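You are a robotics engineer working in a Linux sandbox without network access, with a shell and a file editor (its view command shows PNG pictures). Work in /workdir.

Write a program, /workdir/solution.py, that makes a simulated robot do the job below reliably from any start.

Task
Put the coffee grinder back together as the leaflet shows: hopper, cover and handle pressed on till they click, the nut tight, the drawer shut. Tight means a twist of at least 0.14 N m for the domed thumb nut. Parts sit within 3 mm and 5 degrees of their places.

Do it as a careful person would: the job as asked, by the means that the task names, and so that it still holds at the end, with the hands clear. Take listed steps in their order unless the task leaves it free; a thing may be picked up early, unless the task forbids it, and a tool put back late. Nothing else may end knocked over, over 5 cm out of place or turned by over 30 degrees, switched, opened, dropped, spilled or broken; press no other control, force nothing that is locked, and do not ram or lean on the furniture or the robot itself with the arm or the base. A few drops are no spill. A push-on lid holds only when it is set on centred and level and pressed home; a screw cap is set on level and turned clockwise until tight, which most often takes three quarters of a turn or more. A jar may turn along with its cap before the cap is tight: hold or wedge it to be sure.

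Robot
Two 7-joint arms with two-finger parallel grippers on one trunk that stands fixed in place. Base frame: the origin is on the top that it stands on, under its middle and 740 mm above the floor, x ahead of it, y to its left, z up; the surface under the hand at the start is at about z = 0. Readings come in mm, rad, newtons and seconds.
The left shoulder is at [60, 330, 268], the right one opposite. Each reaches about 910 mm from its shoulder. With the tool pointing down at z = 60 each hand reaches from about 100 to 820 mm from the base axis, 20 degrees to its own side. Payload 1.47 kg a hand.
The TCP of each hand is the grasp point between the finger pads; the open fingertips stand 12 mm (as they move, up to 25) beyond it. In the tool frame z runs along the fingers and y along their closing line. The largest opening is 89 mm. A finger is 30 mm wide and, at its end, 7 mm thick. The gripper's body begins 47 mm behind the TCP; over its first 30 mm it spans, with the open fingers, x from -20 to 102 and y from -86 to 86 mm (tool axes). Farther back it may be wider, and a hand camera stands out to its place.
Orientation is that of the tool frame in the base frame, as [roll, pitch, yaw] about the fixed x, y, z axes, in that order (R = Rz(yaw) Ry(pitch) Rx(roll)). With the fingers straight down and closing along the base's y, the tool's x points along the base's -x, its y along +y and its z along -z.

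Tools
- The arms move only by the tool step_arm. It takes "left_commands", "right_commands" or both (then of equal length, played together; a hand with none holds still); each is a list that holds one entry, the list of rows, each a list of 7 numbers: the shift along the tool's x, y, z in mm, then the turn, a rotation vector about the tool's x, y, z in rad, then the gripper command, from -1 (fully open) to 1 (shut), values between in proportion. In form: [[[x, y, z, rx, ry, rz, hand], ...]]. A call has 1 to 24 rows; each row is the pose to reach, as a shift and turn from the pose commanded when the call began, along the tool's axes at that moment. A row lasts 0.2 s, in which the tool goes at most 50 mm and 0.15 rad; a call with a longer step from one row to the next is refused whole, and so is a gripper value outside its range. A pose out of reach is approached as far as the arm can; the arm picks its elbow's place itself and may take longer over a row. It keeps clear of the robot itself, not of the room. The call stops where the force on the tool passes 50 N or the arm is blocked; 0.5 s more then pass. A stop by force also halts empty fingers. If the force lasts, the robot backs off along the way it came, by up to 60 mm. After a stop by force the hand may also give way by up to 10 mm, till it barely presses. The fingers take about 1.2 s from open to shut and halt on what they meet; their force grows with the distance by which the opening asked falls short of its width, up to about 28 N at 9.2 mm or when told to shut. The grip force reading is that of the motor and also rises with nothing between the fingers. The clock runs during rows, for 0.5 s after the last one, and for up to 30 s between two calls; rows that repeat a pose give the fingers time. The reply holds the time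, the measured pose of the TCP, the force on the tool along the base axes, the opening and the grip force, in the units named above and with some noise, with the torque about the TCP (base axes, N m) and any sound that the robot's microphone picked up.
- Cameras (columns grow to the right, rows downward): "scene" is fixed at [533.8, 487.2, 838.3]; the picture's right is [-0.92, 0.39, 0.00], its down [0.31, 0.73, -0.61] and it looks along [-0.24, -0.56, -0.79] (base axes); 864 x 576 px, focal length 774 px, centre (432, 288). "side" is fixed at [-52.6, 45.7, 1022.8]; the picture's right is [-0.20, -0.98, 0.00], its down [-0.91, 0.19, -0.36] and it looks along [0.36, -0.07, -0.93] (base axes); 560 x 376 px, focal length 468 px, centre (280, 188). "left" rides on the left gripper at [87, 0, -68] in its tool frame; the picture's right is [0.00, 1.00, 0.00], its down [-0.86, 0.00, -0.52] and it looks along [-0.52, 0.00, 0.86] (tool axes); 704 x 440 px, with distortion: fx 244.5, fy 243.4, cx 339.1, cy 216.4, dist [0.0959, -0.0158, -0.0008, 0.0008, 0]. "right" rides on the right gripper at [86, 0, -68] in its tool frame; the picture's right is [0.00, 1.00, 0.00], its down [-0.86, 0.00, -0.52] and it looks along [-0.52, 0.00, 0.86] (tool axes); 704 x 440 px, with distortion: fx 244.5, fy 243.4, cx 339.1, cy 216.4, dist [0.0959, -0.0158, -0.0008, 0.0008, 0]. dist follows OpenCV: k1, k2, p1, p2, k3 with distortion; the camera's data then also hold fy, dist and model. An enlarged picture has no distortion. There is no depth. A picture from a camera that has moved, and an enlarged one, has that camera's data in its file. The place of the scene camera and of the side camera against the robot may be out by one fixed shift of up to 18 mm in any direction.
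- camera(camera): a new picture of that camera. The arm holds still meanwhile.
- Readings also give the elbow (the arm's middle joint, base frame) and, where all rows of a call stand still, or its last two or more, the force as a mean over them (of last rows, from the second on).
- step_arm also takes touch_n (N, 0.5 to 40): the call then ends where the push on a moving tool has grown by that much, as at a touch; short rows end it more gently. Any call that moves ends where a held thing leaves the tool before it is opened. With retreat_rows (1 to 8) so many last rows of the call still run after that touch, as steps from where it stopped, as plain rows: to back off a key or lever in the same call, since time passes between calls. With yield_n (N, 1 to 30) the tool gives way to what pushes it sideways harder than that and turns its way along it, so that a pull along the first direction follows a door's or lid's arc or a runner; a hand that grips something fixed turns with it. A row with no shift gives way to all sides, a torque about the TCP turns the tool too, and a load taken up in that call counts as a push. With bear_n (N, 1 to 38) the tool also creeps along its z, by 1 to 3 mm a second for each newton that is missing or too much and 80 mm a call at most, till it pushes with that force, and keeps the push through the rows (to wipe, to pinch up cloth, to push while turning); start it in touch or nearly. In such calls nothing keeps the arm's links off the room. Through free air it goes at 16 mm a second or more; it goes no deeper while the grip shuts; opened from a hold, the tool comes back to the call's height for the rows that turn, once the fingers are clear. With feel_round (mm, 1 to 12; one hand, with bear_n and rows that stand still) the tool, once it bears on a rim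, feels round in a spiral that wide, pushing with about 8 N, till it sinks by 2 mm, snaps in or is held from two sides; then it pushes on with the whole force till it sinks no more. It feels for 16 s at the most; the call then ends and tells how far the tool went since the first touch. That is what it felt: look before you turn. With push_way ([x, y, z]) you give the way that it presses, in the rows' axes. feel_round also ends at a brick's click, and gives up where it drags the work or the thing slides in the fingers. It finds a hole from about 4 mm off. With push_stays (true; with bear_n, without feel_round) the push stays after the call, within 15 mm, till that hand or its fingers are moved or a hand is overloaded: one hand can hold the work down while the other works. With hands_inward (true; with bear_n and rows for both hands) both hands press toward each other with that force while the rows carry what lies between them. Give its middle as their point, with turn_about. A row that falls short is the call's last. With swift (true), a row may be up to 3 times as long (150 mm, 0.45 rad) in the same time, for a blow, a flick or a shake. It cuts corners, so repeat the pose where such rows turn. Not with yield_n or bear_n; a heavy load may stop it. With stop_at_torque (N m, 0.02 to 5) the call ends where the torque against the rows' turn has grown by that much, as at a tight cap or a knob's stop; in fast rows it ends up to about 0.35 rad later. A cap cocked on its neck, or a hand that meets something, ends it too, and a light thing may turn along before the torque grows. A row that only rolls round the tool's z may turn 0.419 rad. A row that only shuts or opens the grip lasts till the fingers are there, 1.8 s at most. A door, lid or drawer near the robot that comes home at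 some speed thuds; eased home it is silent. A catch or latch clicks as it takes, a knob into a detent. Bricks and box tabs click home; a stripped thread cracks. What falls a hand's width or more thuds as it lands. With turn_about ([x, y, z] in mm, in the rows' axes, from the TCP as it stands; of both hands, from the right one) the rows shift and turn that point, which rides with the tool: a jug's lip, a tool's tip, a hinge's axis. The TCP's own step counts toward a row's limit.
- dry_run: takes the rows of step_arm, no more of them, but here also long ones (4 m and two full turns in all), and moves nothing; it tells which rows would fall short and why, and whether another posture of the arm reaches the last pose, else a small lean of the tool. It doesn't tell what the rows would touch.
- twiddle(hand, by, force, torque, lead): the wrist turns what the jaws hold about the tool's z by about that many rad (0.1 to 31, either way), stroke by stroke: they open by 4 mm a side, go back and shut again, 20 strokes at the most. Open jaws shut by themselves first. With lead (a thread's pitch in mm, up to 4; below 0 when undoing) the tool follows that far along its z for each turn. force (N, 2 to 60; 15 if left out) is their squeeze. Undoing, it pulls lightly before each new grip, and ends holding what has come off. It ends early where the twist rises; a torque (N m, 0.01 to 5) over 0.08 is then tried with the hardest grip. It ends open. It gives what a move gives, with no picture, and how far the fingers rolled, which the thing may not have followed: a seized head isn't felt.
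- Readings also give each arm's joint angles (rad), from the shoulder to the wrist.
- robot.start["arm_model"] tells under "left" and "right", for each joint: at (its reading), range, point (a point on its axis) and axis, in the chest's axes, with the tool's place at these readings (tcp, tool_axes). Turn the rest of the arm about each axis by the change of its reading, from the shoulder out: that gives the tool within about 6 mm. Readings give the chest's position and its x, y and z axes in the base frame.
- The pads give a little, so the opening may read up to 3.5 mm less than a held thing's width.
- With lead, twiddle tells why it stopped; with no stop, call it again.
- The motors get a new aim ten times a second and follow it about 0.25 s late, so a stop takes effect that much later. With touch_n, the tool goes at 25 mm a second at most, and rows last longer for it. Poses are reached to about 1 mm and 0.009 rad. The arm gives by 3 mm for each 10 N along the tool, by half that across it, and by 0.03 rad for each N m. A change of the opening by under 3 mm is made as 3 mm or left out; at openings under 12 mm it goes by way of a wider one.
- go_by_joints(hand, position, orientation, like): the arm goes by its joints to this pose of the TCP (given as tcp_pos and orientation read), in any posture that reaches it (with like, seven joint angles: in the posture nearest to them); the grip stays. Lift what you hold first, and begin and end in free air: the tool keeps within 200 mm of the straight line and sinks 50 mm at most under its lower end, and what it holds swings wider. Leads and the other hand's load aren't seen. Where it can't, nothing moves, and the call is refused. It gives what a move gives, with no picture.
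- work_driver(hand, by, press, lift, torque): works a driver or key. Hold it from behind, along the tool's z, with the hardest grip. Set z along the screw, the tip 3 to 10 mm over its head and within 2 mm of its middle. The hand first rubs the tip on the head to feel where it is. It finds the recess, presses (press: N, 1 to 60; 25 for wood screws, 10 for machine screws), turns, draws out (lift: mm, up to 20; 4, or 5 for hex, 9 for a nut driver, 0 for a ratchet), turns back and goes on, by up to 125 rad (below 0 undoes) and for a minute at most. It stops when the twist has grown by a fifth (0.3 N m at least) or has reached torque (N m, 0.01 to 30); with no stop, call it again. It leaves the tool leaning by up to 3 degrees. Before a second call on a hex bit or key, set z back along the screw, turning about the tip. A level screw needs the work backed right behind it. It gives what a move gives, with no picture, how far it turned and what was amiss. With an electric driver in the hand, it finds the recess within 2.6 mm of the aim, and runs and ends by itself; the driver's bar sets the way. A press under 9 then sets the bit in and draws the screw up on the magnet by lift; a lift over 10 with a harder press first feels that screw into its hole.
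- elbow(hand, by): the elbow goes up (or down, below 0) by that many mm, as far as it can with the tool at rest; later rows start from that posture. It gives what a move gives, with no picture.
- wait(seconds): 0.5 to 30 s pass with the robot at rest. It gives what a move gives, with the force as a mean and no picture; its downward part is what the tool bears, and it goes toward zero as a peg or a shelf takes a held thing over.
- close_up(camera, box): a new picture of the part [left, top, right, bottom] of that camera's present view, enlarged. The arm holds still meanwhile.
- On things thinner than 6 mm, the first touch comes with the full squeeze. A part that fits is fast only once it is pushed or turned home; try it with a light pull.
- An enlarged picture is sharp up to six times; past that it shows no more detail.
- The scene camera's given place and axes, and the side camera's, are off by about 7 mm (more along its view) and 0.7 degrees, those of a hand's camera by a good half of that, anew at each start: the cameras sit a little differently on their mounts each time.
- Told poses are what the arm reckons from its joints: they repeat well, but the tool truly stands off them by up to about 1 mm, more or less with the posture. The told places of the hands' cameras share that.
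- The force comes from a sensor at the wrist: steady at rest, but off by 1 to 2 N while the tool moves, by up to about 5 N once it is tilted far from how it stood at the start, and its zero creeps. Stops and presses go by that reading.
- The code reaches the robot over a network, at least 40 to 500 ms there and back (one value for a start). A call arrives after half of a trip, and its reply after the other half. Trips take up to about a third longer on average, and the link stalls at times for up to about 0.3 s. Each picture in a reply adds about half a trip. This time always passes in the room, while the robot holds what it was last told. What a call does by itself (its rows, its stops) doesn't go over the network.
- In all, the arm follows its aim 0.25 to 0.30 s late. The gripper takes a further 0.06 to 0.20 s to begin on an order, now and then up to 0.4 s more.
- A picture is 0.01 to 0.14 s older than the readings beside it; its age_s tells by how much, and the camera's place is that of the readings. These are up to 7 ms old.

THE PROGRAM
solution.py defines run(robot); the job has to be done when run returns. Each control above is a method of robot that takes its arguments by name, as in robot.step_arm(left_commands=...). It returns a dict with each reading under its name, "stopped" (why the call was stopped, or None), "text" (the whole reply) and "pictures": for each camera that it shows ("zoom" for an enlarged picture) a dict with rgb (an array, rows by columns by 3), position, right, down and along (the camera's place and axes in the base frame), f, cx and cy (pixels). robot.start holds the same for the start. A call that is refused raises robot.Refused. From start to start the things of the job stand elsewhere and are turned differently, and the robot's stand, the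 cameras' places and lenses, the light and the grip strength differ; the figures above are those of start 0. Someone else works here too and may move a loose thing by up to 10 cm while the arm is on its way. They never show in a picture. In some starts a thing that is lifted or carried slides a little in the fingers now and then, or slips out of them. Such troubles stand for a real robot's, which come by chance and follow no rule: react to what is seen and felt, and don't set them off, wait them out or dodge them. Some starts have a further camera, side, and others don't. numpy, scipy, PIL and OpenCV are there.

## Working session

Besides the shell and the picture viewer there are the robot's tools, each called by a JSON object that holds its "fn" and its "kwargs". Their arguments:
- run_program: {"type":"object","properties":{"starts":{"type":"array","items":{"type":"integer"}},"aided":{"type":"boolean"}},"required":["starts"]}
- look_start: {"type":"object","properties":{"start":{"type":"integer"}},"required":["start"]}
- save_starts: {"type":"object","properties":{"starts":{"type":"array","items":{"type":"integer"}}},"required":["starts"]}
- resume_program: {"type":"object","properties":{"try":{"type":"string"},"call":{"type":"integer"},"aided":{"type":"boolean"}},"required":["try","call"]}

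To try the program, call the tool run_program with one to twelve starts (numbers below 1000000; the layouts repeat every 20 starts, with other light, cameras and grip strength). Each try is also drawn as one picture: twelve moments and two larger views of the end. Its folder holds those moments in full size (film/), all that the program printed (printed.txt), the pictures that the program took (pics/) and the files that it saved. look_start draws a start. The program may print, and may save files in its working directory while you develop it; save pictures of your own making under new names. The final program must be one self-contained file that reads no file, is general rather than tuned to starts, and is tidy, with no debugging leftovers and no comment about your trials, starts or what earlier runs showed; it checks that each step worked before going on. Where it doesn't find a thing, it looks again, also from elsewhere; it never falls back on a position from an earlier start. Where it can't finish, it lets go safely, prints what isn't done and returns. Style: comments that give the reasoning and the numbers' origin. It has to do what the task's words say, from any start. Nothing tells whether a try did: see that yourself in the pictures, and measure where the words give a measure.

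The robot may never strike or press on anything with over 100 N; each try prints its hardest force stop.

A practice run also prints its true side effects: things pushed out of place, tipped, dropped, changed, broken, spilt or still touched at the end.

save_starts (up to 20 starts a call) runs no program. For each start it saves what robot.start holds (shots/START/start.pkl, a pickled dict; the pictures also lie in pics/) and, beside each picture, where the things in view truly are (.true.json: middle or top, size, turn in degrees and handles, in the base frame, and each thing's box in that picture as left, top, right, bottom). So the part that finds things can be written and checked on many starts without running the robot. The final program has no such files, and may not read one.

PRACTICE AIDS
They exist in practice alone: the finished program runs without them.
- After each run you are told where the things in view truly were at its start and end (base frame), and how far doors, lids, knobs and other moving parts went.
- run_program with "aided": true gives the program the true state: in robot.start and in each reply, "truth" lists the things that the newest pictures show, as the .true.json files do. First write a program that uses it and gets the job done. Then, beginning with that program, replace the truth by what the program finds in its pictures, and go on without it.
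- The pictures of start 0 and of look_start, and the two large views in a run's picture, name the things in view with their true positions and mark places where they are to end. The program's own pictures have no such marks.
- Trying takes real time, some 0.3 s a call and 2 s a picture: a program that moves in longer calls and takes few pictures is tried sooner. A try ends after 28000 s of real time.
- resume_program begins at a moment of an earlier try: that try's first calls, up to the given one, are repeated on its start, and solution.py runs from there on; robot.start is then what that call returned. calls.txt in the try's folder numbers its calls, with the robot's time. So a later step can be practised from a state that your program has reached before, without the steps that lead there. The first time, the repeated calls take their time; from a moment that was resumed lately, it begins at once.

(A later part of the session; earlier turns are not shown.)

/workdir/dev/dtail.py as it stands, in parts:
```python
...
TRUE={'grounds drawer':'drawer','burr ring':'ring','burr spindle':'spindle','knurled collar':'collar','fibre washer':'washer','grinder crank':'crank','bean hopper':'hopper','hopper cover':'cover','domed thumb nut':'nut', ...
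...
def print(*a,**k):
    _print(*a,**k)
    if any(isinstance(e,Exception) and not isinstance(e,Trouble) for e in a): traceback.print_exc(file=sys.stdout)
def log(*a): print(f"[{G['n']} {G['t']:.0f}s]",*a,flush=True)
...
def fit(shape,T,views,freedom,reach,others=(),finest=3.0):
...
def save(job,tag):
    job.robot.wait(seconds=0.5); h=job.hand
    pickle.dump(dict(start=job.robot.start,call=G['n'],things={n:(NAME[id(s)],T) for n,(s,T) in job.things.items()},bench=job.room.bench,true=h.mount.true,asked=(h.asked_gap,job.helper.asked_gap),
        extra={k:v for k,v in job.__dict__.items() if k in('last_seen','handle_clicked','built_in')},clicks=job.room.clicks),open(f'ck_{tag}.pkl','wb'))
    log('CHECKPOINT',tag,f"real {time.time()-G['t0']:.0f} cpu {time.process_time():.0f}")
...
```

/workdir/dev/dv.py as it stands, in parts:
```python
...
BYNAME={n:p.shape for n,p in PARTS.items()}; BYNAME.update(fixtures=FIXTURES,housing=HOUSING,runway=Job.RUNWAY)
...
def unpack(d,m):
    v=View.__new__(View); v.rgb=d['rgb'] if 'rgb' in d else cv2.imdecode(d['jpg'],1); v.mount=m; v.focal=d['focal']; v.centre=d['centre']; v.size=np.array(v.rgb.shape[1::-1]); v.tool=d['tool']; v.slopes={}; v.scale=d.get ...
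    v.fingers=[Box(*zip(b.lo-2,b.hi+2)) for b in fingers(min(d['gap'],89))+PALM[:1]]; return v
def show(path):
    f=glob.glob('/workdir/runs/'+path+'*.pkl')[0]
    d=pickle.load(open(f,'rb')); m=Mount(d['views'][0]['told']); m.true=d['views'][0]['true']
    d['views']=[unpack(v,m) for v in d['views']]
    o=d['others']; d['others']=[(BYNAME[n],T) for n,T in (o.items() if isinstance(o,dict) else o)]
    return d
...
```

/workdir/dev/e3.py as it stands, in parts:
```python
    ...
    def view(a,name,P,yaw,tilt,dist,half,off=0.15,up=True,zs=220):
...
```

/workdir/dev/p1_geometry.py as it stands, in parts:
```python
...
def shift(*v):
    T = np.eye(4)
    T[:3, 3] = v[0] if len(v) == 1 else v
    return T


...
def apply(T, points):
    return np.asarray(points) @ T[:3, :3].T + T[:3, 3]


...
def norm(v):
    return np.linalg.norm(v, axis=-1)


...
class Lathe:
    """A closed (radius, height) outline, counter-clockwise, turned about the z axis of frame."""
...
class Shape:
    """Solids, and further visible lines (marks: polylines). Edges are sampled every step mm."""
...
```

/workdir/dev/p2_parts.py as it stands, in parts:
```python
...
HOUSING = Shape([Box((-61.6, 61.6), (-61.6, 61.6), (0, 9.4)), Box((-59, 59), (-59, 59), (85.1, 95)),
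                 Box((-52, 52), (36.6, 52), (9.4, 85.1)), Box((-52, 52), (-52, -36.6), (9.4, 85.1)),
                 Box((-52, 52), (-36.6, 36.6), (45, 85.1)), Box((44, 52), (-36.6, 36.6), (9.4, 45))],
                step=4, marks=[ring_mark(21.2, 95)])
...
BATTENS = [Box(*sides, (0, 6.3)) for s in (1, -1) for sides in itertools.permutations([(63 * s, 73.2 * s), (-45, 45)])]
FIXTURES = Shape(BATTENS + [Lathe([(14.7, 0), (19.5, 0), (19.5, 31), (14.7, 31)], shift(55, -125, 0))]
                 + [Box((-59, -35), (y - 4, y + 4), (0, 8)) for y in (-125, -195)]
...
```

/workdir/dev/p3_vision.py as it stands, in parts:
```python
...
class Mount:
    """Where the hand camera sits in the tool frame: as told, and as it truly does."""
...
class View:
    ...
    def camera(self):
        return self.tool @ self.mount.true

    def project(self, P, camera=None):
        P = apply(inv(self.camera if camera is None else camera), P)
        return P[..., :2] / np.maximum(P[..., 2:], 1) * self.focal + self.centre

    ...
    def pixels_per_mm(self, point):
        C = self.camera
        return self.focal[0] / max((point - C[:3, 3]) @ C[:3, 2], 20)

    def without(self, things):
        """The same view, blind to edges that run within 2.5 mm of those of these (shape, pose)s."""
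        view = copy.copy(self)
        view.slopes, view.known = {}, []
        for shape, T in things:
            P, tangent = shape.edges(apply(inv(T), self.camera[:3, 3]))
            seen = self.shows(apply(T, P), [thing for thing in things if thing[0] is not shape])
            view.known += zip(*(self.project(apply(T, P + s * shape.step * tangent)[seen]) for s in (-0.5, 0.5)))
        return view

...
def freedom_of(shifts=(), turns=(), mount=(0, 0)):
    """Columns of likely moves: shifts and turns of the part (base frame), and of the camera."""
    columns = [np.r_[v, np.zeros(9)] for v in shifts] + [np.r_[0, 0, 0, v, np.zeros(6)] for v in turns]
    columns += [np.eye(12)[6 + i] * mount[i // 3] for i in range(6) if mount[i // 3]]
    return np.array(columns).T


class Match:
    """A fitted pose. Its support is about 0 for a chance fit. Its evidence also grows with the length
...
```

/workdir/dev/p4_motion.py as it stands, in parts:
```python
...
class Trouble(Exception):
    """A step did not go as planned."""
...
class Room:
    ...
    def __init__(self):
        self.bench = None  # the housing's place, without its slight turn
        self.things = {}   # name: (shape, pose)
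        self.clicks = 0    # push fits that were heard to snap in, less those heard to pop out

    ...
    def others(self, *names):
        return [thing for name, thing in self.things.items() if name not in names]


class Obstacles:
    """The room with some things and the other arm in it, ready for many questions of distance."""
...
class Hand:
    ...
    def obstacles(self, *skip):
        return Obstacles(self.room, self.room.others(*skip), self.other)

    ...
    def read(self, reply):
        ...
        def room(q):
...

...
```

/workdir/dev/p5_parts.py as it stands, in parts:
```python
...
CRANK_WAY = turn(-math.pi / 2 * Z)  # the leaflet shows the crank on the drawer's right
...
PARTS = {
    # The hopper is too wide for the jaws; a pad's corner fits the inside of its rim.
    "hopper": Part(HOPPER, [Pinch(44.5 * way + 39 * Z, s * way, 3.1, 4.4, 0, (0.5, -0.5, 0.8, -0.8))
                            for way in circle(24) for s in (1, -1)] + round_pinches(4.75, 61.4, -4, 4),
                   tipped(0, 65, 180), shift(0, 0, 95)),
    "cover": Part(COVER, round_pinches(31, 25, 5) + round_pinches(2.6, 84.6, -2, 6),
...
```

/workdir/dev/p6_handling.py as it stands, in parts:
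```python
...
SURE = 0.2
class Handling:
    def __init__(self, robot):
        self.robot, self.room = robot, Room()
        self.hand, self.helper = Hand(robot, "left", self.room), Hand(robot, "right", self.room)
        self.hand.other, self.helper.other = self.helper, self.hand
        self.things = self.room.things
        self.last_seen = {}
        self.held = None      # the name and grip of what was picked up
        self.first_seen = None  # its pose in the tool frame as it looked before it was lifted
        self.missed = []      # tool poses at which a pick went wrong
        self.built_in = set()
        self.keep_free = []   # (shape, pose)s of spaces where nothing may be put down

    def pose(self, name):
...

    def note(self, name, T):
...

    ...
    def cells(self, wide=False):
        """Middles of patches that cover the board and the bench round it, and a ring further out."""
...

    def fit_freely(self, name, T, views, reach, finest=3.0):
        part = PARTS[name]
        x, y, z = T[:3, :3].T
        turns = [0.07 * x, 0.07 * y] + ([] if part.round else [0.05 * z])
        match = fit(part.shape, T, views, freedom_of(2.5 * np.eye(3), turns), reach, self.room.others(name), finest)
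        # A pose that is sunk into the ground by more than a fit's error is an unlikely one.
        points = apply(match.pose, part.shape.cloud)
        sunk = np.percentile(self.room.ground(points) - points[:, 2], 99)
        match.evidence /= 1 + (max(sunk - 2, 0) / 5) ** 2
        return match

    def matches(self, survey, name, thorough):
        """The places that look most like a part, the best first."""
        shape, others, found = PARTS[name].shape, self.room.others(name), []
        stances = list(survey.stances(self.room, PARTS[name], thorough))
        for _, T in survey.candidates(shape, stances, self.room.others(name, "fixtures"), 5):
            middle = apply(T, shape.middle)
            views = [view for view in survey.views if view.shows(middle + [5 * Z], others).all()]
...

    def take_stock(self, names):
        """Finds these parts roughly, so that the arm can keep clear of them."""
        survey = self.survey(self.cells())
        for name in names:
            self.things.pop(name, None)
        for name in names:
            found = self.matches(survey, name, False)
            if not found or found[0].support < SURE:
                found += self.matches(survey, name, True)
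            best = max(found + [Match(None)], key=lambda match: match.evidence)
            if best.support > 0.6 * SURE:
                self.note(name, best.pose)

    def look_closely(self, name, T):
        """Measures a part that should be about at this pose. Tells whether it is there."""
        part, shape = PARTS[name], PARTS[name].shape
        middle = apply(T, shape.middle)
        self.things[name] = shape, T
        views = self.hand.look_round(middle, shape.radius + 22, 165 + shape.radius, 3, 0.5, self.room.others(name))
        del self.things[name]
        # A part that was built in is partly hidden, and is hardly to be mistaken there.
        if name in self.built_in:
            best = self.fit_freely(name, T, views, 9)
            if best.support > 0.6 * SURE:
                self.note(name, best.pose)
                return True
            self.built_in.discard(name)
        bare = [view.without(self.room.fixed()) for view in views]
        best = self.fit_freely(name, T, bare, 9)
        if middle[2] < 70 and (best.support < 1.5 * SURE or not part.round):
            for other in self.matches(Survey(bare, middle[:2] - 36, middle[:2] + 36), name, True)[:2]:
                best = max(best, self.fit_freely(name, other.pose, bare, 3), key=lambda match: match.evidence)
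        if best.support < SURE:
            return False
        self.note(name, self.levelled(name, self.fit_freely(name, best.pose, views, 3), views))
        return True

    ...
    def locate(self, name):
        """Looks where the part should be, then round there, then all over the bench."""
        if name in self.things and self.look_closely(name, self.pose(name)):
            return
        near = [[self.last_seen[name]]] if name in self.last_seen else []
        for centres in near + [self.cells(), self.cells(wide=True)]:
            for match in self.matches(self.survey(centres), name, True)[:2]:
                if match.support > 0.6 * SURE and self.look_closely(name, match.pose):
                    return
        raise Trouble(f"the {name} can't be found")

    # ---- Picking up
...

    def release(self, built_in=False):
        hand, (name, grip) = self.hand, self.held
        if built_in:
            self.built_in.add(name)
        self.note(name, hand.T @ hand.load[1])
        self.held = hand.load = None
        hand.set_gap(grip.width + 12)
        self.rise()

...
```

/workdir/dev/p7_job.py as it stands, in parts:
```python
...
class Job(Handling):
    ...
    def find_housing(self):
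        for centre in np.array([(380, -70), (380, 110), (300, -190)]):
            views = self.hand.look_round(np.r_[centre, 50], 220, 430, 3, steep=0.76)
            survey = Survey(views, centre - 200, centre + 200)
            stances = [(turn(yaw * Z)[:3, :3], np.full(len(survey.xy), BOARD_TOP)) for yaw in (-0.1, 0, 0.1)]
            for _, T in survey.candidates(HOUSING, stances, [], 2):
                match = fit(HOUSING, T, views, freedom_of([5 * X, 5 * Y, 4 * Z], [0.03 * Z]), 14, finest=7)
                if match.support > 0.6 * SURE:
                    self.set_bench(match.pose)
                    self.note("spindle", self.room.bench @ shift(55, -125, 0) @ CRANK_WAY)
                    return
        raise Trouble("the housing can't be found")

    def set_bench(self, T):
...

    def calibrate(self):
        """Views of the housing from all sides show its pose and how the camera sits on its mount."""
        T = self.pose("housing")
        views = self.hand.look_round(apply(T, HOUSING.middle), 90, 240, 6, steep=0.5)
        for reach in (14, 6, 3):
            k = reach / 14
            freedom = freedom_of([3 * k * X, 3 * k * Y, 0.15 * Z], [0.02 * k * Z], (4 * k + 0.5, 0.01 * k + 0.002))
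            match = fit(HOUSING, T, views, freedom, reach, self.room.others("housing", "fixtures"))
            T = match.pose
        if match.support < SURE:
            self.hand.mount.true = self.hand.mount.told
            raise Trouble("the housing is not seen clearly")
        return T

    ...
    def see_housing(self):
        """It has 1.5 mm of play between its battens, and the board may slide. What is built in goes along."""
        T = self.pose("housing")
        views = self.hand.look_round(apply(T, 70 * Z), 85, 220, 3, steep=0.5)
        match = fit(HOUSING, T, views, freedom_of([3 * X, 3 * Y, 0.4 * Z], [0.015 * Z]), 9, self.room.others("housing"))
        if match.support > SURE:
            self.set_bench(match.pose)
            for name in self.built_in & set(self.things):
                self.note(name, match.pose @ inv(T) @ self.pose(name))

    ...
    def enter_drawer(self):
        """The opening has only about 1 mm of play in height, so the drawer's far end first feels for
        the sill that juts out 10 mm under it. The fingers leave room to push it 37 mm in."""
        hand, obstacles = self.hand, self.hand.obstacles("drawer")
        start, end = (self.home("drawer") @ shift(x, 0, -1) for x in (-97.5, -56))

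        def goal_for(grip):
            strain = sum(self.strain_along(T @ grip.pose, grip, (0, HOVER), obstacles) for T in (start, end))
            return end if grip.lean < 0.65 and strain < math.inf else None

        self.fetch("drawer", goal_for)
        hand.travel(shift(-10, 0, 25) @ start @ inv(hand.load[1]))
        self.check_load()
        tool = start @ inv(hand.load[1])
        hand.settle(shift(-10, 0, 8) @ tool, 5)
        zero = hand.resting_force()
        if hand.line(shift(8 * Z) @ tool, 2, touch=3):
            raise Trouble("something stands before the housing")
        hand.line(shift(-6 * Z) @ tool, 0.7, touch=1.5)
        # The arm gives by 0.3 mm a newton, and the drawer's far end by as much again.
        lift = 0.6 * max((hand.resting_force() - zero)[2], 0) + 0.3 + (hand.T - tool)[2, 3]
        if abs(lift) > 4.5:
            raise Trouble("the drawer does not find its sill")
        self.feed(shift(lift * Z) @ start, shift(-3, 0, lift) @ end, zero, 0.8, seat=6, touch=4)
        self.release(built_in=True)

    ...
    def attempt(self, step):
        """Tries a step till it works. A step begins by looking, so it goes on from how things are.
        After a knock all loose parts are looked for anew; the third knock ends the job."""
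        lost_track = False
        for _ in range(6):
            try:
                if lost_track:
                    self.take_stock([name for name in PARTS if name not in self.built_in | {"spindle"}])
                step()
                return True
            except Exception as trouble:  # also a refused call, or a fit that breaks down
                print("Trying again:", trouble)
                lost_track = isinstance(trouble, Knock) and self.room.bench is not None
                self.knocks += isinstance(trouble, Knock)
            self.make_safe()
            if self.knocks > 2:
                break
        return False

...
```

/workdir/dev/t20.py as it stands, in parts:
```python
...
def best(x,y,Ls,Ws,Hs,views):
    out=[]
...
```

View /workdir/v/a.png

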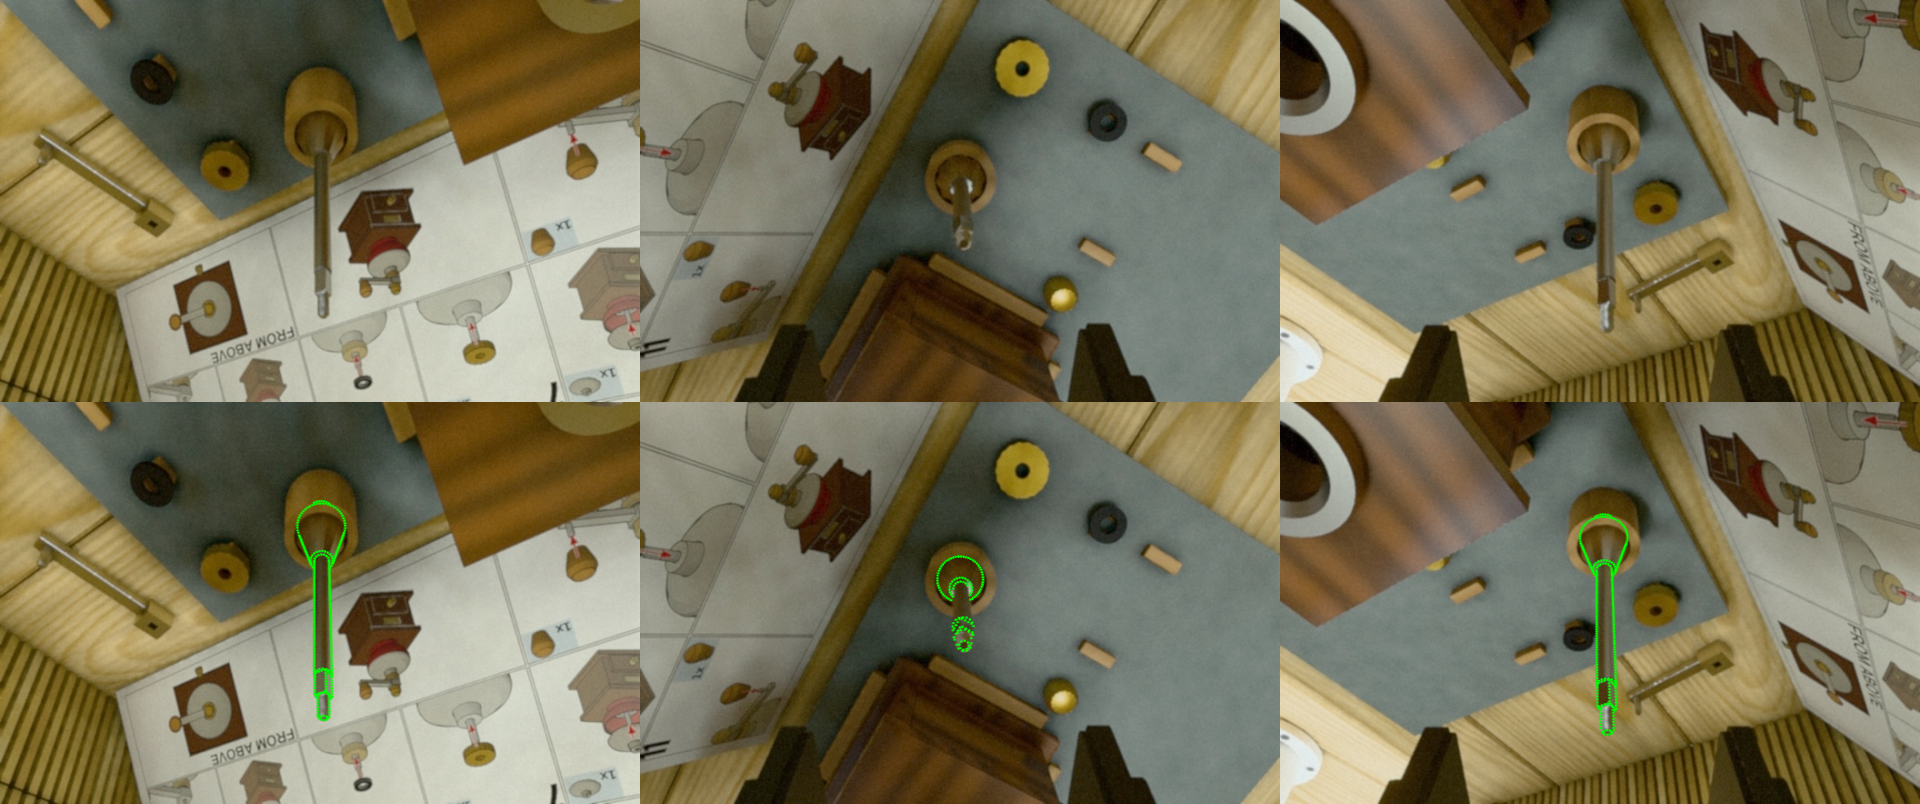

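```bash
cd /workdir; cat > dev/t30.py <<'E'
exec(open('/workdir/dev/dv.py').read())
import re,collections
S=collections.defaultdict(list); C=collections.defaultdict(list)
for run in sorted(glob.glob('/workdir/runs/0[234]*')):
    if not os.path.exists(run+'/printed.txt'): continue
    shows=sorted(glob.glob(run+'/show_*.pkl'))
    seen=set()
    for l in open(run+'/printed.txt'):
        m=re.match(r'\[(\d+) \d+s\]  fit (\w+) (\w+) (-?[\d.]+) e\S+ \[(.*?)\].*TRUE \[(.*?)\]',l)
        if not m or m[2]!='look_closely': continue
        p=np.array(m[5].split(),float); t=np.array(m[6].split(','),float); n=m[3]
        if norm(p-t)>4 or (m[1],n) in seen: continue
        seen.add((m[1],n)); S[n,p[2]>90].append((float(m[4]),os.path.basename(run)))
        f=[s for s in shows if f'show_{int(m[1]):04d}_' in s and s.endswith(n+'.pkl')]
        if f and p[2]<90:
            try: d=show(f[0][len('/workdir/runs/'):-4])
            except Exception as e: continue
            sh=PARTS[n].shape; T=d['T2']; cols=[]
            for v in d['views']:
                P=apply(T,sh.cloud[::3]); P=P[v.shows(P,d['others'])]; P=P[v.shows(P+0.6*(v.camera[:3,3]-P)/norm(v.camera[:3,3]-P)[:,None],[(sh,T)])]
                u=np.round(v.project(P)).astype(int); cols.append(v.rgb[u[:,1],u[:,0]])
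            c=np.vstack(cols).astype(float)
            C[n].append((np.median(np.log((c[:,0]+10)/(c[:,2]+10))),np.median(c.mean(1))))
for k in sorted(S): v=sorted(S[k]); print(k,len(v),v[:4],v[-1][0])
for k in C: a=np.array(C[k]); print(k,len(a),'warm',np.sort(a[:,0]),'bright',a[:,1].min(),a[:,1].max())
E
python3 dev/t30.py; grep -n "def hides" -A14 dev/p1_geometry.py
```

```text
('collar', np.False_) 8 [(0.43, '042_start42'), (0.44, '046_start51'), (0.44, '047_start49'), (0.47, '038_start2')] 0.48
('collar', np.True_) 8 [(0.4, '047_start49'), (0.41, '042_start42'), (0.41, '046_start51'), (0.42, '038_start2')] 0.44
('cover', np.False_) 14 [(0.31, '046_start51'), (0.36, '035_start0'), (0.36, '046_start67'), (0.36, '047_start49')] 0.43
('cover', np.True_) 16 [(0.32, '042_start42'), (0.33, '046_start67'), (0.34, '046_start51'), (0.35, '035_start0')] 0.42
('crank', np.False_) 26 [(0.34, '042_start42'), (0.36, '041_start29'), (0.36, '042_start42'), (0.36, '042_start42')] 0.45
('crank', np.True_) 24 [(0.2, '035_start0'), (0.21, '035_start0'), (0.22, '035_start0'), (0.23, '035_start0')] 0.44
('drawer', np.False_) 40 [(0.2, '046_start51'), (0.22, '042_start42'), (0.22, '042_start47'), (0.22, '047_start44')] 0.41
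('handle', np.False_) 6 [(0.42, '047_start49'), (0.56, '046_start51'), (0.58, '046_start67'), (0.63, '042_start42')] 0.65
('handle', np.True_) 18 [(0.46, '046_start51'), (0.48, '047_start49'), (0.49, '047_start49'), (0.5, '037_start0')] 0.66
('hopper', np.False_) 12 [(0.25, '046_start67'), (0.27, '042_start42'), (0.28, '046_start51'), (0.29, '046_start67')] 0.36
('hopper', np.True_) 19 [(0.22, '046_start51'), (0.22, '047_start49'), (0.23, '035_start0'), (0.23, '042_start42')] 0.31
('nut', np.False_) 12 [(0.0, '042_start47'), (0.22, '047_start49'), (0.32, '046_start51'), (0.35, '046_start67')] 0.47
('nut', np.True_) 18 [(0.37, '047_start49'), (0.39, '047_start49'), (0.4, '042_start42'), (0.4, '046_start51')] 0.48
('ring', np.False_) 26 [(0.4, '046_start67'), (0.47, '047_start44'), (0.52, '046_start51'), (0.53, '040_start31')] 0.64
('ring', np.True_) 10 [(0.53, '047_start44'), (0.6, '042_start42'), (0.6, '046_start51'), (0.61, '042_start47')] 0.66
('spindle', np.False_) 10 [(0.2, '047_start44'), (0.21, '046_start67'), (0.23, '041_start27'), (0.26, '038_start2')] 0.29
('spindle', np.True_) 9 [(0.31, '035_start0'), (0.32, '042_start47'), (0.34, '042_start42'), (0.36, '038_start2')] 0.38
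('washer', np.False_) 9 [(0.45, '042_start42'), (0.46, '047_start49'), (0.46, '047_start49'), (0.49, '046_start51')] 0.53
('washer', np.True_) 8 [(0.42, '047_start49'), (0.47, '035_start0'), (0.47, '046_start51'), (0.5, '042_start42')] 0.58
ring 26 warm [0.01 0.24 0.25 0.29 0.3  0.34 0.34 0.36 0.38 0.45 0.45 0.47 0.54 0.56 0.6  0.64 0.65 0.69 0.7  0.74 0.78 0.81 0.83 0.89 1.04 1.09] bright 32.666666666666664 103.33333333333333
spindle 10 warm [0.83 0.92 0.92 0.94 0.94 0.94 0.95 1.01 1.08 1.09] bright 28.166666666666664 51.666666666666664
hopper 12 warm [1.89 1.9  1.96 1.96 1.97 1.98 2.04 2.06 2.07 2.07 2.08 2.13] bright 29.0 53.666666666666664
cover 14 warm [0.35 0.38 0.4  0.46 0.52 0.54 0.57 0.61 0.66 0.67 0.73 0.74 0.76 0.79] bright 51.0 116.66666666666667
collar 8 warm [1.55 1.63 1.74 1.77 1.8  1.99 2.   2.03] bright 35.333333333333336 49.333333333333336
washer 9 warm [0.48 0.51 0.55 0.61 0.62 0.62 0.63 0.74 0.79] bright 5.666666666666667 10.0
crank 26 warm [0.17 0.17 0.18 0.18 0.18 0.21 0.33 0.39 0.45 0.47 0.58 0.6  0.75 0.75 0.78 0.81 0.82 0.91 1.27 1.34 1.36 1.36 1.38 1.39 1.4  1.4 ] bright 32.666666666666664 97.5
nut 11 warm [1.71 1.75 1.75 1.77 1.81 1.86 1.93 2.   2.04 2.14 2.22] bright 35.16666666666667 52.83333333333333
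handle 6 warm [0.91 0.94 1.13 1.27 1.33 1.62] bright 46.333333333333336 107.66666666666667
drawer 40 warm [1.43 1.45 1.46 1.47 1.48 1.49 1.5  1.5  1.52 1.52 1.52 1.53 1.53 1.53 1.54 1.54 1.57 1.57 1.57 1.58 1.59 1.59 1.59 1.59 1.61 1.61 1.61 1.62 1.63 1.64 1.65 1.65 1.68 1.7  1.71 1.73 1.73 1.76 1.81
 1.84] bright 21.666666666666668 60.666666666666664
103:    def hides(self, P, eye):
104-        ray = eye - P
105-        ray = np.where(np.abs(ray) < 1e-9, 1e-9, ray)
106-        a, b = (self.lo + 0.1 - P) / ray, (self.hi - 0.1 - P) / ray
107-        return np.maximum(np.minimum(a, b).max(1), 0) < np.minimum(np.maximum(a, b).min(1), 1)
108-
109-    def corners(self):
110-        return np.array(list(itertools.product(*zip(self.lo, self.hi))))
111-
112-    def surface(self, step):
113-        axes = [np.linspace(a, b, 2 + int((b - a) / step)) for a, b in zip(self.lo, self.hi)]
114-        P = np.stack(np.meshgrid(*axes), -1).reshape(-1, 3)
115-        return P[self.distance(P) > -1e-6]
116-
117-    def lines(self):
--
140:    def hides(self, P, eye):
141-        """Whether the ray to the eye crosses one of the cones or flat rings of the surface."""
142-        P = apply(self.back, P)
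143-        D = apply(self.back, eye) - P
144-        D /= norm(D)[:, None]
145-        hidden = np.zeros(len(P), bool)
146-        with np.errstate(all="ignore"):
147-            for (r0, z0), (r1, z1) in zip(self.a, self.b):
148-                if z0 == z1:
149-                    t = (z0 - P[:, 2]) / D[:, 2]
150-                    r = norm(P[:, :2] + t[:, None] * D[:, :2])
151-                    hidden |= (t > 0.3) & ((r - r0) * (r - r1) < 0)
152-                elif r0 + r1 > 0:
153-                    k = (r1 - r0) / (z1 - z0)
154-                    r, dr = r0 + k * (P[:, 2] - z0), k * D[:, 2]
--
222:    def hides(self, P, eye):
223-        return np.any([s.hides(P, eye) for s in self.solids], 0)
224-
225-    def edges(self, eye):
226-        """Points and directions of the edges that an eye at this place sees."""
227-        found = [(self.points, self.tangents)] + [s.edges(eye, self.step) for s in self.lathes]
228-        P, T = (np.vstack(part) for part in zip(*found))
229-        sight = (eye - P) / norm(eye - P)[:, None]
230-        keep = ~self.hides(P, eye) & (np.abs((sight * T).sum(1)) < 0.94)
231-        return P[keep], T[keep]
232-
233-
234-def ring_mark(radius, z, n=40):
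235-    points = circle(n) * radius + z * Z
236-    return np.vstack([points, points[:1]])
```

```bash
cd /workdir; mkdir -p dev/old/v3; cp dev/p[1-7]*.py dev/old/v3/; python3 - <<'E'
def sub(p,a,b):
    s=open(p).read(); assert s.count(a)==1,(p,a,s.count(a)); open(p,'w').write(s.replace(a,b))
sub('dev/p3_vision.py','''    def without(self, things):''','''    def brightness(self, P):
        """That of each point, as a share of the picture's median."""
        u, v = np.clip(np.round(self.project(P)).astype(int), 0, self.size - 1).T
        return self.rgb[v, u].mean(1) / max(np.median(self.rgb[::8, ::8].mean(2)), 1)

    def without(self, things):''')
sub('dev/p6_handling.py','''        match.evidence /= 1 + (max(sunk - 2, 0) / 5) ** 2
        return match
''','''        match.evidence /= 1 + (max(sunk - 2, 0) / 5) ** 2
        # The washer and the nut have the same girth, but the washer is black: it shows under a fifth
        # of a picture's usual brightness, the brass nut over half.
        if name in ("washer", "nut") and match.support > 0:
            shades = np.concatenate([view.brightness(points[view.shows(points, others)]) for view in views])
            if (np.mean(shades < 0.33) > 0.5) != (name == "washer"):
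                return Match(match.pose)
        return match
''')
sub('dev/p6_handling.py','''        part = PARTS[name]
        x, y, z = T[:3, :3].T''','''        part, others = PARTS[name], self.room.others(name)
        x, y, z = T[:3, :3].T''')
sub('dev/p6_handling.py','''turns), reach, self.room.others(name), finest)''','''turns), reach, others, finest)''')
E
cat > dev/t31.py <<'E'
exec(open('/workdir/dev/dv.py').read())
import collections
R=collections.defaultdict(list)
def sh(n,T,views,others):
    P=apply(T,PARTS[n].shape.cloud); s=np.concatenate([v.brightness(P[v.shows(P,others)]) for v in views]); return np.percentile(s,[25,50,75]) if len(s) else np.zeros(3)
for n in('washer','nut'):
    for f in sorted(glob.glob(f'/workdir/runs/0[34]*/show_*_{n}.pkl')):
        try: d=show(f[len('/workdir/runs/'):-4])
        except Exception: continue
        if len(d['views'])<2: continue
        R[n].append(sh(n,d['T2'],d['views'],d['others']))
    a=np.array(R[n]); print(n,len(a),np.sort(a[:,1]))
import re
for run in sorted(glob.glob('/workdir/runs/0[34]*')):
    fs=sorted(glob.glob(run+'/survey_*.pkl'))
    if not fs or not os.path.exists(run+'/printed.txt'): continue
    txt=open(run+'/printed.txt').read()
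    try:
        d=pickle.load(open(fs[0],'rb')); m=Mount(d['views'][0]['told']); m.true=d['views'][0]['true']; views=[unpack(v,m) for v in d['views']]
    except Exception: continue
    out=[]
    for n in('washer','nut'):
        mm=re.search(rf'matches {n} False \(([\d.]+) e\S+ \[(.*?)\]',txt)
        if not mm: continue
        p=np.array(mm[2].split(),float); T=shift(p-PARTS[n].shape.middle); others=[(BYNAME[k],P) for k,P in d['others'].items()]
        vs=sorted([v for v in views if v.shows(p+[5*Z],others).all()],key=lambda v:-v.pixels_per_mm(p))[:4]
        if vs: out.append(f'{n} {mm[1]} {sh(n,T,vs,others)}')
    print(os.path.basename(run),*out)
E
python3 dev/t31.py
```

```text
washer 21 [0.07 0.07 0.07 0.08 0.08 0.1  0.1  0.11 0.13 0.13 0.13 0.15 0.16 0.16 0.16 0.16 0.16 0.16 0.16 0.16 0.16]
nut 37 [0.52 0.52 0.56 0.56 0.57 0.58 0.6  0.6  0.6  0.63 0.63 0.64 0.64 0.64 0.65 0.65 0.67 0.67 0.67 0.67 0.67 0.68 0.68 0.68 0.68 0.68 0.68 0.69 0.7  0.72 0.72 0.73 0.73 0.73 0.74 0.77 0.82]
034_start0
038_start2 washer 0.40 [0.07 0.12 0.18] nut 0.56 [0.5  0.61 0.9 ]
040_start21 washer 0.39 [0.09 0.14 0.2 ] nut 0.42 [0.64 0.74 0.93]
040_start27 washer 0.55 [0.11 0.16 0.21] nut 0.44 [0.52 0.6  0.71]
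040_start29 washer 0.45 [0.1  0.14 0.22] nut 0.38 [0.53 0.64 0.76]
040_start30 washer 0.40 [0.08 0.12 0.2 ] nut 0.36 [0.49 0.62 0.75]
040_start31 washer 0.41 [0.09 0.12 0.22] nut 0.34 [0.56 0.66 0.75]
040_start36 washer 0.38 [0.12 0.19 0.26] nut 0.33 [0.47 0.56 0.67]
041_start27 washer 0.55 [0.11 0.15 0.23] nut 0.42 [0.51 0.59 0.71]
041_start29 washer 0.46 [0.08 0.12 0.16] nut 0.36 [0.5  0.6  0.72]
042_start42 washer 0.43 [0.14 0.2  0.26] nut 0.48 [0.46 0.55 0.79]
042_start47 washer 0.49 [0.15 0.18 0.29] nut 0.34 [0.5  0.58 0.7 ]
046_start51 washer 0.46 [0.11 0.18 0.23] nut 0.37 [0.52 0.59 0.7 ]
046_start67 washer 0.45 [0.15 0.18 0.28] nut 0.30 [0.5  0.57 0.66]
047_start44 washer 0.35 [0.43 0.52 0.69] nut 0.31 [0.08 0.15 0.25]
047_start49 washer 0.33 [0.06 0.1  0.16] nut 0.40 [0.59 0.66 0.76]
```

```bash
cd /workdir; cat > dev/t32.py <<'E'
exec(open('/workdir/dev/dv.py').read())
for run in sorted(glob.glob('/workdir/runs/0[34]*')):
    f=sorted(glob.glob(run+'/show_00*_001_housing.pkl'))
    if not f: continue
    try: d=show(f[0][len('/workdir/runs/'):-4])
    except Exception as e: continue
    if d['reach']!=14 or len(d['views'])!=3: continue
    m=d['views'][0].mount; out=[]
    for T0,lab in ((d['T'],'true'),(shift(40,30,0)@d['T'],'off'),(shift(-100,60,0)@d['T'],'off2')):
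        for mount in ((0,0),(4.5,0.012)):
            m.true=m.told
            M=fit(HOUSING,T0,d['views'],freedom_of([5*X,5*Y,(4 if not mount[0] else 0.5)*Z],[0.03*Z],mount),14,finest=7)
            out.append(f'{lab} {M.support:.2f}'+(f' {M.pose[:3,3].round()}' if lab=='true' else ''))
    print(os.path.basename(run),' | '.join(out),flush=True)
E
python3 dev/t32.py
```

```text
034_start0 true 0.33 [420. -56.   7.] | true 0.35 [420. -56.  10.] | off 0.09 | off 0.12 | off2 0.01 | off2 0.02
038_start1 true 0.33 [ 370. -105.    6.] | true 0.37 [ 370. -106.   10.] | off 0.06 | off 0.07 | off2 0.03 | off2 0.03
038_start2 true 0.35 [422. -55.  11.] | true 0.40 [421. -54.  10.] | off 0.07 | off 0.09 | off2 0.04 | off2 0.06
039_start1 true 0.32 [ 370. -105.    6.] | true 0.36 [ 370. -106.   10.] | off 0.06 | off 0.07 | off2 0.03 | off2 0.03
040_start21 true 0.21 [ 368. -102.    6.] | true 0.25 [ 369. -105.   11.] | off 0.06 | off 0.08 | off2 0.04 | off2 0.04
040_start27 true 0.36 [422. -57.   7.] | true 0.38 [421. -54.  10.] | off 0.02 | off 0.05 | off2 0.02 | off2 0.05
040_start29 true 0.26 [ 369. -106.   12.] | true 0.29 [ 368. -106.   11.] | off 0.05 | off 0.06 | off2 0.02 | off2 0.02
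040_start30 true 0.20 [419. -62.   2.] | true 0.27 [420. -55.   9.] | off 0.05 | off 0.05 | off2 0.02 | off2 0.02
040_start31 true 0.17 [416. -57.  10.] | true 0.28 [420. -53.  10.] | off 0.03 | off 0.09 | off2 0.02 | off2 0.02
040_start36 true 0.16 [ 423. -104.    6.] | true 0.35 [ 422. -104.   10.] | off 0.02 | off 0.04 | off2 0.02 | off2 0.02
041_start27 true 0.37 [422. -57.   7.] | true 0.38 [421. -55.  10.] | off 0.03 | off 0.03 | off2 0.03 | off2 0.06
041_start29 true 0.27 [ 370. -106.   11.] | true 0.29 [ 368. -106.   11.] | off 0.05 | off 0.06 | off2 0.01 | off2 0.02
042_start42 true 0.32 [421. -57.  12.] | true 0.37 [421. -55.  10.] | off 0.03 | off 0.13 | off2 0.02 | off2 0.02
042_start47 true 0.31 [422. -53.   7.] | true 0.33 [421. -54.  10.] | off 0.06 | off 0.09 | off2 0.03 | off2 0.03
046_start51 true 0.30 [420. -53.  10.] | true 0.32 [420. -54.  10.] | off 0.08 | off 0.13 | off2 0.01 | off2 0.02
046_start67 true 0.31 [419. -55.   3.] | true 0.36 [420. -54.  11.] | off 0.10 | off 0.13 | off2 0.01 | off2 0.03
047_start44 true 0.13 [ 424. -151.   13.] | true 0.25 [ 419. -154.   11.] | off 0.03 | off 0.04 | off2 0.02 | off2 0.03
047_start49 true 0.22 [ 371. -106.   12.] | true 0.26 [ 370. -105.   11.] | off 0.03 | off 0.04 | off2 0.01 | off2 0.01
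```

```bash
cd /workdir; grep -n "brightness" dev/p*.py; python3 - <<'E'
def sub(p,a,b):
    s=open(p).read(); assert s.count(a)==1,(p,a,s.count(a)); open(p,'w').write(s.replace(a,b))
sub('dev/p7_job.py','''                match = fit(HOUSING, T, views, freedom_of([5 * X, 5 * Y, 4 * Z], [0.03 * Z]), 14, finest=7)
                if match.support > 0.6 * SURE:
                    self.set_bench(match.pose)
                    self.note("spindle", self.room.bench @ shift(55, -125, 0) @ CRANK_WAY)
                    return
''','''                freedom = freedom_of([5 * X, 5 * Y, 0.5 * Z], [0.03 * Z], mount=(4.5, 0.012))
                match = fit(HOUSING, T, views, freedom, 14, finest=7)
                self.hand.mount.true = self.hand.mount.told
                if match.support > 0.8 * SURE:
                    self.set_bench(match.pose)
                    self.expect_spindle()
                    return
''')
sub('dev/p7_job.py','''    def calibrate(self):''','''    def expect_spindle(self):
        """It is taken to stand in its holder, so that the arm keeps clear of it, till it is looked at."""
        self.note("spindle", self.room.bench @ shift(*HOLDER, 0) @ CRANK_WAY)
        self.seated.add("spindle")

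    def calibrate(self):''')
sub('dev/p7_job.py','''        self.note("spindle", self.room.bench @ shift(55, -125, 0) @ CRANK_WAY)
        self.take_stock([name for name in PARTS if name != "spindle"])''','''        self.expect_spindle()
        self.take_stock()''')
sub('dev/p7_job.py','''self.take_stock([name for name in PARTS if name not in self.built_in | {"spindle"}])''','''self.take_stock()''')
sub('dev/p2_parts.py','''FIXTURES = Shape(BATTENS + [Lathe([(14.7, 0), (19.5, 0), (19.5, 31), (14.7, 31)], shift(55, -125, 0))]''','''HOLDER = 55, -125
FIXTURES = Shape(BATTENS + [Lathe([(14.7, 0), (19.5, 0), (19.5, 31), (14.7, 31)], shift(*HOLDER, 0))]''')
sub('dev/p6_handling.py','''    def take_stock(self, names):
        """Finds these parts roughly, so that the arm can keep clear of them."""
        survey = self.survey(self.cells())
''','''    def take_stock(self):
        """Finds the loose parts roughly, so that the arm can keep clear of them."""
        survey, names = self.survey(self.cells()), [name for name in PARTS if name not in self.built_in]
''')
sub('dev/p6_handling.py','''    def look_closely(self, name, T):''','''    def look_closely(self, name, T, least=SURE):''')
sub('dev/p6_handling.py','''        # A part that was built in is partly hidden, and is hardly to be mistaken there.''','''        # A part in a seat is partly hidden, and is hardly to be mistaken there.''')
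sub('dev/p6_handling.py','''        if best.support < SURE:
            return False''','''        if best.support < least:
            return False''')
sub('dev/p6_handling.py','''        """Looks where the part should be, then round there, then all over the bench."""
        if name in self.things and self.look_closely(name, self.pose(name)):
            return
        near = [[self.last_seen[name]]] if name in self.last_seen else []
        for centres in near + [self.cells(), self.cells(wide=True)]:
            for match in self.matches(self.survey(centres), name, True)[:2]:
                if match.support > 0.6 * SURE and self.look_closely(name, match.pose):
                    return
        raise Trouble(f"the {name} can't be found")
''','''        """Looks where the part should be, then round there, then all over the bench. It may be in its
        place and only show faintly. So the arm keeps clear of that place meanwhile, and where the bench
        shows nothing better, a weaker match will do there."""
        expected = self.things.get(name)
        if expected and self.look_closely(name, expected[1]):
            return
        self.room.unseen = [expected] if expected else []
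        try:
            if not (name in self.last_seen and self.search(name, [self.last_seen[name]])
                    or self.search(name, self.cells())
                    or expected and self.look_closely(name, expected[1], 0.7 * SURE)
                    or self.search(name, self.cells(wide=True))):
                raise Trouble(f"the {name} can't be found")
        finally:
            self.room.unseen = []
            if expected:
                self.things.setdefault(name, expected)

    def search(self, name, centres):
        return any(match.support > 0.6 * SURE and self.look_closely(name, match.pose)
                   for match in self.matches(self.survey(centres), name, True)[:2])
''')
sub('dev/p4_motion.py','''        self.clicks = 0    #''','''        self.unseen = []   # the (shape, pose) of a part that is being searched for, as last known
        self.clicks = 0    #''')
sub('dev/p4_motion.py','''        return Obstacles(self.room, self.room.others(*skip), self.other)''','''        return Obstacles(self.room, self.room.others(*skip) + self.room.unseen, self.other)''')
sub('dev/p6_handling.py','''        self.built_in = set()
''','''        self.built_in = set()  # the parts that stand in a seat or holder
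''')
E
sed -i 's/self\.built_in/self.seated/g; s/built_in=True/seated=True/g; s/built_in=False/seated=False/g; s/if built_in:/if seated:/' dev/p6_handling.py dev/p7_job.py
sed -i "s/'built_in'/'seated'/" dev/dtail.py; grep -n "built_in\|take_stock" dev/p[1-7]*.py dev/mock*.py dev/dtail.py; grep -n "seated" dev/p[67]*.py; cat dev/mockall.sh; sed -n 1,200p dev/mocklib.py | head -120
```

```text
dev/p3_vision.py:63:    def brightness(self, P):
dev/p3_vision.py:80:        light; colour counts double against brightness, so that shadows count for less."""
dev/p6_handling.py:57:        # of a picture's usual brightness, the brass nut over half.
dev/p6_handling.py:59:            shades = np.concatenate([view.brightness(points[view.shows(points, others)]) for view in views])
dev/p6_handling.py:85:    def take_stock(self):
dev/p7_job.py:80:        self.take_stock()
dev/p7_job.py:473:                    self.take_stock()
dev/mock.py:65:    def release(s,built_in=False):
dev/mock.py:66:        s.truth[s.held[0]]=s.home('crank') if built_in and s.held[0]=='crank' else s.goal; s.robot.width=0; super().release(built_in)
dev/mocklib.py:65:    def release(s,built_in=False):
dev/mocklib.py:66:        s.truth[s.held[0]]=s.home('crank') if built_in and s.held[0]=='crank' else s.goal; s.robot.width=0; super().release(built_in)
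dev/p6_handling.py:24:        self.seated = set()  # the parts that stand in a seat or holder
dev/p6_handling.py:87:        survey, names = self.survey(self.cells()), [name for name in PARTS if name not in self.seated]
dev/p6_handling.py:106:        if name in self.seated:
dev/p6_handling.py:111:            self.seated.discard(name)
dev/p6_handling.py:218:        self.seated.discard(name)
dev/p6_handling.py:359:    def release(self, seated=False):
dev/p6_handling.py:361:        if seated:
dev/p6_handling.py:362:            self.seated.add(name)
dev/p7_job.py:56:        self.seated.add("spindle")
dev/p7_job.py:89:            for name in self.seated & set(self.things):
dev/p7_job.py:100:        lean, reach = (0.007, 4) if "cover" in self.seated else (0.035, 12)
dev/p7_job.py:181:        self.release(seated=True)
dev/p7_job.py:230:        self.release(seated=True)
#!/bin/bash
cd /workdir; export OMP_NUM_THREADS=1 OPENBLAS_NUM_THREADS=1
echo "$@" | tr ' ' '\n' | xargs -P2 -I{} sh -c 'python3 dev/mock.py {} > mock/{}.txt 2>&1'
for n in "$@"; do grep -v " ok cpu\|^   pick" mock/$n.txt | cut -c1-220; done
"""planning test with a perfect robot: mock.py layout..."""
exec(open('/workdir/dev/dv.py').read())
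import traceback
TRUE={'grounds drawer':'drawer','burr ring':'ring','burr spindle':'spindle','knurled collar':'collar','fibre washer':'washer','grinder crank':'crank','bean hopper':'hopper','hopper cover':'cover','domed thumb nut':'nut','crank handle':'handle','grinder housing':'housing'}
CK={0:'034_start0',2:'038_start2',1:'040_start21',7:'040_start27',10:'040_start30',11:'040_start31',16:'040_start36'}
def truth(n):
    out={}
    for f in glob.glob(f'/workdir/shots/{n}/pics/*.true.json'):
        for t in json.load(open(f))['things']:
            if t['name'] in TRUE: out[TRUE[t['name']]]=t
    H=shift(*out['housing']['centre'][:2],10); P={'housing':H}
    for k,t in out.items():
        if k=='housing': continue
        sh=PARTS[k].shape; c=np.array(t['centre']); yaw=math.radians(t['yaw']+(90 if k=='drawer' else 0)); tl=math.radians(t.get('tilt',0))
        q=c[:2]-H[:2,3]; b=np.r_[q-Room.BOARD.hi[:2],Room.BOARD.lo[:2]-q]; way=(X,Y,-X,-Y)[b.argmax()]
        if k=='crank': tl=0
        P[k]=shift(c)@turn(tl*np.cross(Z,way))@turn(yaw*Z)@shift(-sh.middle)
        if tl==0:
            for g in (0,10,16,18):
                if abs(P[k][2,3]-g)<1.1: P[k][2,3]=g
    if n in CK:
        d=pickle.load(open('/workdir/runs/'+CK[n]+'/ck_0.pkl','rb'))
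        for k in ('crank','ring','hopper','drawer','cover'):
            if k in d['things'] and (k not in out or out[k].get('tilt',0)>3): P[k]=d['things'][k][1]
    return P
class Robot:
    class Refused(Exception): pass
    def __init__(s,start):
        s.start=start; s.n=0; s.width=0; s.heard=None; s.len=0
        s.ch={h:Chain(start,h) for h in('left','right')}; s.q={h:np.array(start[h+'_joint angles']) for h in s.ch}
        s.T={h:shift(start[h+'_tcp_pos']) for h in s.ch}; s.gap={h:88.7 for h in s.ch}
        for h in s.ch: s.T[h][:3,:3]=Rotation.from_euler('xyz',start[h+'_orientation']).as_matrix()
    def reply(s,stopped=None):
        r=dict(stopped=stopped,heard=s.heard); s.heard=None; s.n+=1
        for h in s.ch: r.update({h+'_tcp_pos':s.T[h][:3,3].copy(),h+'_orientation':Rotation.from_matrix(s.T[h][:3,:3]).as_euler('xyz'),h+'_joint angles':s.q[h].copy(),h+'_finger_gap':s.gap[h],h+'_ft_force':[0,0,0]})
        return r
    def step_arm(s,left_commands=None,right_commands=None,touch_n=None,yield_n=None):
        h='left' if left_commands else 'right'; rows=(left_commands or right_commands)[0]; T0=s.T[h]; bad=0
        for r in rows:
            s.T[h]=T0@shift(r[:3])@turn(r[3:6]); q=s.ch[h].solve(s.T[h],s.q[h])
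            if q is None: bad+=1
            else: s.q[h]=q
        if bad: print('   rows beyond my IK limits',h,bad,len(rows),sys._getframe(3).f_code.co_name,sys._getframe(4).f_code.co_name,s.q[h])
        s.gap[h]=max((1-rows[-1][6])/2*WIDEST,s.width)
        if yield_n and s.gap[h]<40: s.heard='snap'
        return s.reply('touch' if touch_n==1.5 else None)
    def go_by_joints(s,hand,position,orientation,like):
        s.len+=np.abs(np.array(like)-s.q[hand]).max()
        s.q[hand]=np.array(like); s.T[hand]=shift(position); s.T[hand][:3,:3]=Rotation.from_euler('xyz',orientation).as_matrix(); return s.reply()
    def wait(s,seconds): return s.reply()
    def twiddle(s,**k): return s.reply('torque asked for')
class M(Job):
    def locate(s,name):
        T=s.truth[name]; sh=PARTS[name].shape; s.note(name,T)
        v=s.hand.look_round(apply(T,sh.middle),sh.radius+22,165+sh.radius,3,0.5,s.room.others(name))
        if len(v)<3: print('   only',len(v),'views of',name)
    def pick(s,name,grip):
        print(f'   pick {name} {s.hand.side} lean {grip.lean:.2f} cost {grip.cost:.1f} gap {grip.gap:.0f} w {grip.width}'); s.robot.width=grip.width; super().pick(name,grip)
    def check_load(s): pass
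    def calibrate(s): print('   calibrate',s.hand.side,len(s.hand.look_round(apply(s.pose('housing'),HOUSING.middle),90,240,6,steep=0.5)))
    def seen_in_hand(s,h): return Match(h,.4)
    def put_down(s,goal): s.goal=goal; print('   put down',desc(goal)); super().put_down(goal)
    def feed(s,start,end,*a,**k):
        s.hand.line(start@inv(s.hand.load[1])); s.hand.line(end@inv(s.hand.load[1])); s.goal=end
    def release(s,built_in=False):
        s.truth[s.held[0]]=s.home('crank') if built_in and s.held[0]=='crank' else s.goal; s.robot.width=0; super().release(built_in)
    def see_spindle(s): super().see_spindle(); s.note('spindle',s.home('spindle'))
    def shut_drawer(s): s.truth['drawer']=s.home('drawer'); super().shut_drawer()
    def press(s,name,gap,tools,step,clicks):
        s.robot.heard=None; s.pressing=True; super().press(name,gap,tools,step,clicks); s.pressing=False
    def tighten(s): super().tighten(); s.truth['nut']=s.home('nut')
    def enter_drawer(s):
        try: super().enter_drawer()
        except Trouble as e: raise
fit=lambda shape,T,views,*a,**k: Match(T,0.4,100)
Hand.look=lambda s,p,h: 1
_line=Hand.line
def line(s,T,step=30.0,rest=1,touch=None):
    if rest==2: s.robot.heard='snap'
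    if touch==1.5: T=shift(6*Z)@T
    return _line(s,T,step,rest,touch)
Hand.line=line
_rr=Hand.random_route
def rr(s,*a):
    t=time.process_time(); r=_rr(s,*a); print('   random route',s.side,r and len(r),f'{time.process_time()-t:.0f}s',sys._getframe(2).f_code.co_name); return r
Hand.random_route=rr
def setup(n):
    start=pickle.load(open(f'/workdir/shots/{n}/start.pkl','rb')); P=truth(n)
    print('=== layout',n,P['housing'][:2,3],'missing',set(PARTS)-set(P),'right',start['right_tcp_pos'],flush=True)
    job=M(Robot(start)); job.truth=P; job.set_bench(P['housing'])
    P['spindle']=job.room.bench@shift(55,-125,0)@CRANK_WAY
    for k in PARTS:
        if k not in P: P[k]=job.room.bench@shift(-20,200-30*len(P),0)
        job.note(k,P[k])
    if job.helper.T[1,3]>-480:
        if job.helper.T[2,3]<500: job.helper.line(shift(280,-280,560)@DOWN,40)
        job.helper.park()
    return job
```

```bash
cd /workdir; for f in runs/*/printed.txt; do python3 - "$f" <<'E'
import sys,re
L=open(sys.argv[1]).read().split('\n'); last=''; gap=''
for i,l in enumerate(L):
    if '] pick ' in l: last=l[:40]
    if ']  gap' in l: gap=l[:14]
    if 'left the tool' in l and 'STOP' in l:
        nxt=next((x for x in L[i:i+12] if 'fit look_closely' in x),'')
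        print(sys.argv[1][5:17],last,'|',gap,'|',l[:58],'|',re.sub(r'.*TRUE','',nxt)[:50])
E
done; grep -c "\] pick " runs/*/printed.txt | awk -F: '{s+=$2} END {print s}'
```

```text
041_start27/ [108 223s] pick drawer lean 0.00 cost 0. | [127 252s]  ga | [128 270s] STOP go_by_joints stopped (left hand): the held |  [248.0, -206.0, 29.0] y69.0 t0
041_start29/ [319 568s] pick hopper lean 0.50 cost 3. | [337 593s]  ga | [380 679s] STOP step_arm stopped in row 4 (left hand): the |  [371.0, -105.0, 127.0] y-15.0 t0
046_start67/ [108 204s] pick drawer lean 0.00 cost 0. | [92 178s]  gap | [127 232s] STOP step_arm stopped in row 5 (left hand): the |  [243.0, -291.0, 29.0] y135.0 t9
046_start67/ [237 445s] pick ring lean 0.00 cost 1.4  | [164 297s]  ga | [254 476s] STOP step_arm stopped in row 5 (left hand): the |  [381.0, 66.0, 26.0] y-122.0 t0
046_start67/ [367 671s] pick hopper lean 0.50 cost 3. | [384 700s]  ga | [386 703s] STOP go_by_joints stopped (left hand): the held |  [508.0, 29.0, 35.0] y-76.0 t17
047_start49/ [809 1240s] pick washer lean 0.00 cost 2 | [761 1168s]  g | [827 1264s] STOP step_arm stopped in row 5 (left hand): th |  [366.0, -304.0, 20.0] y-90.0 t0
116
```

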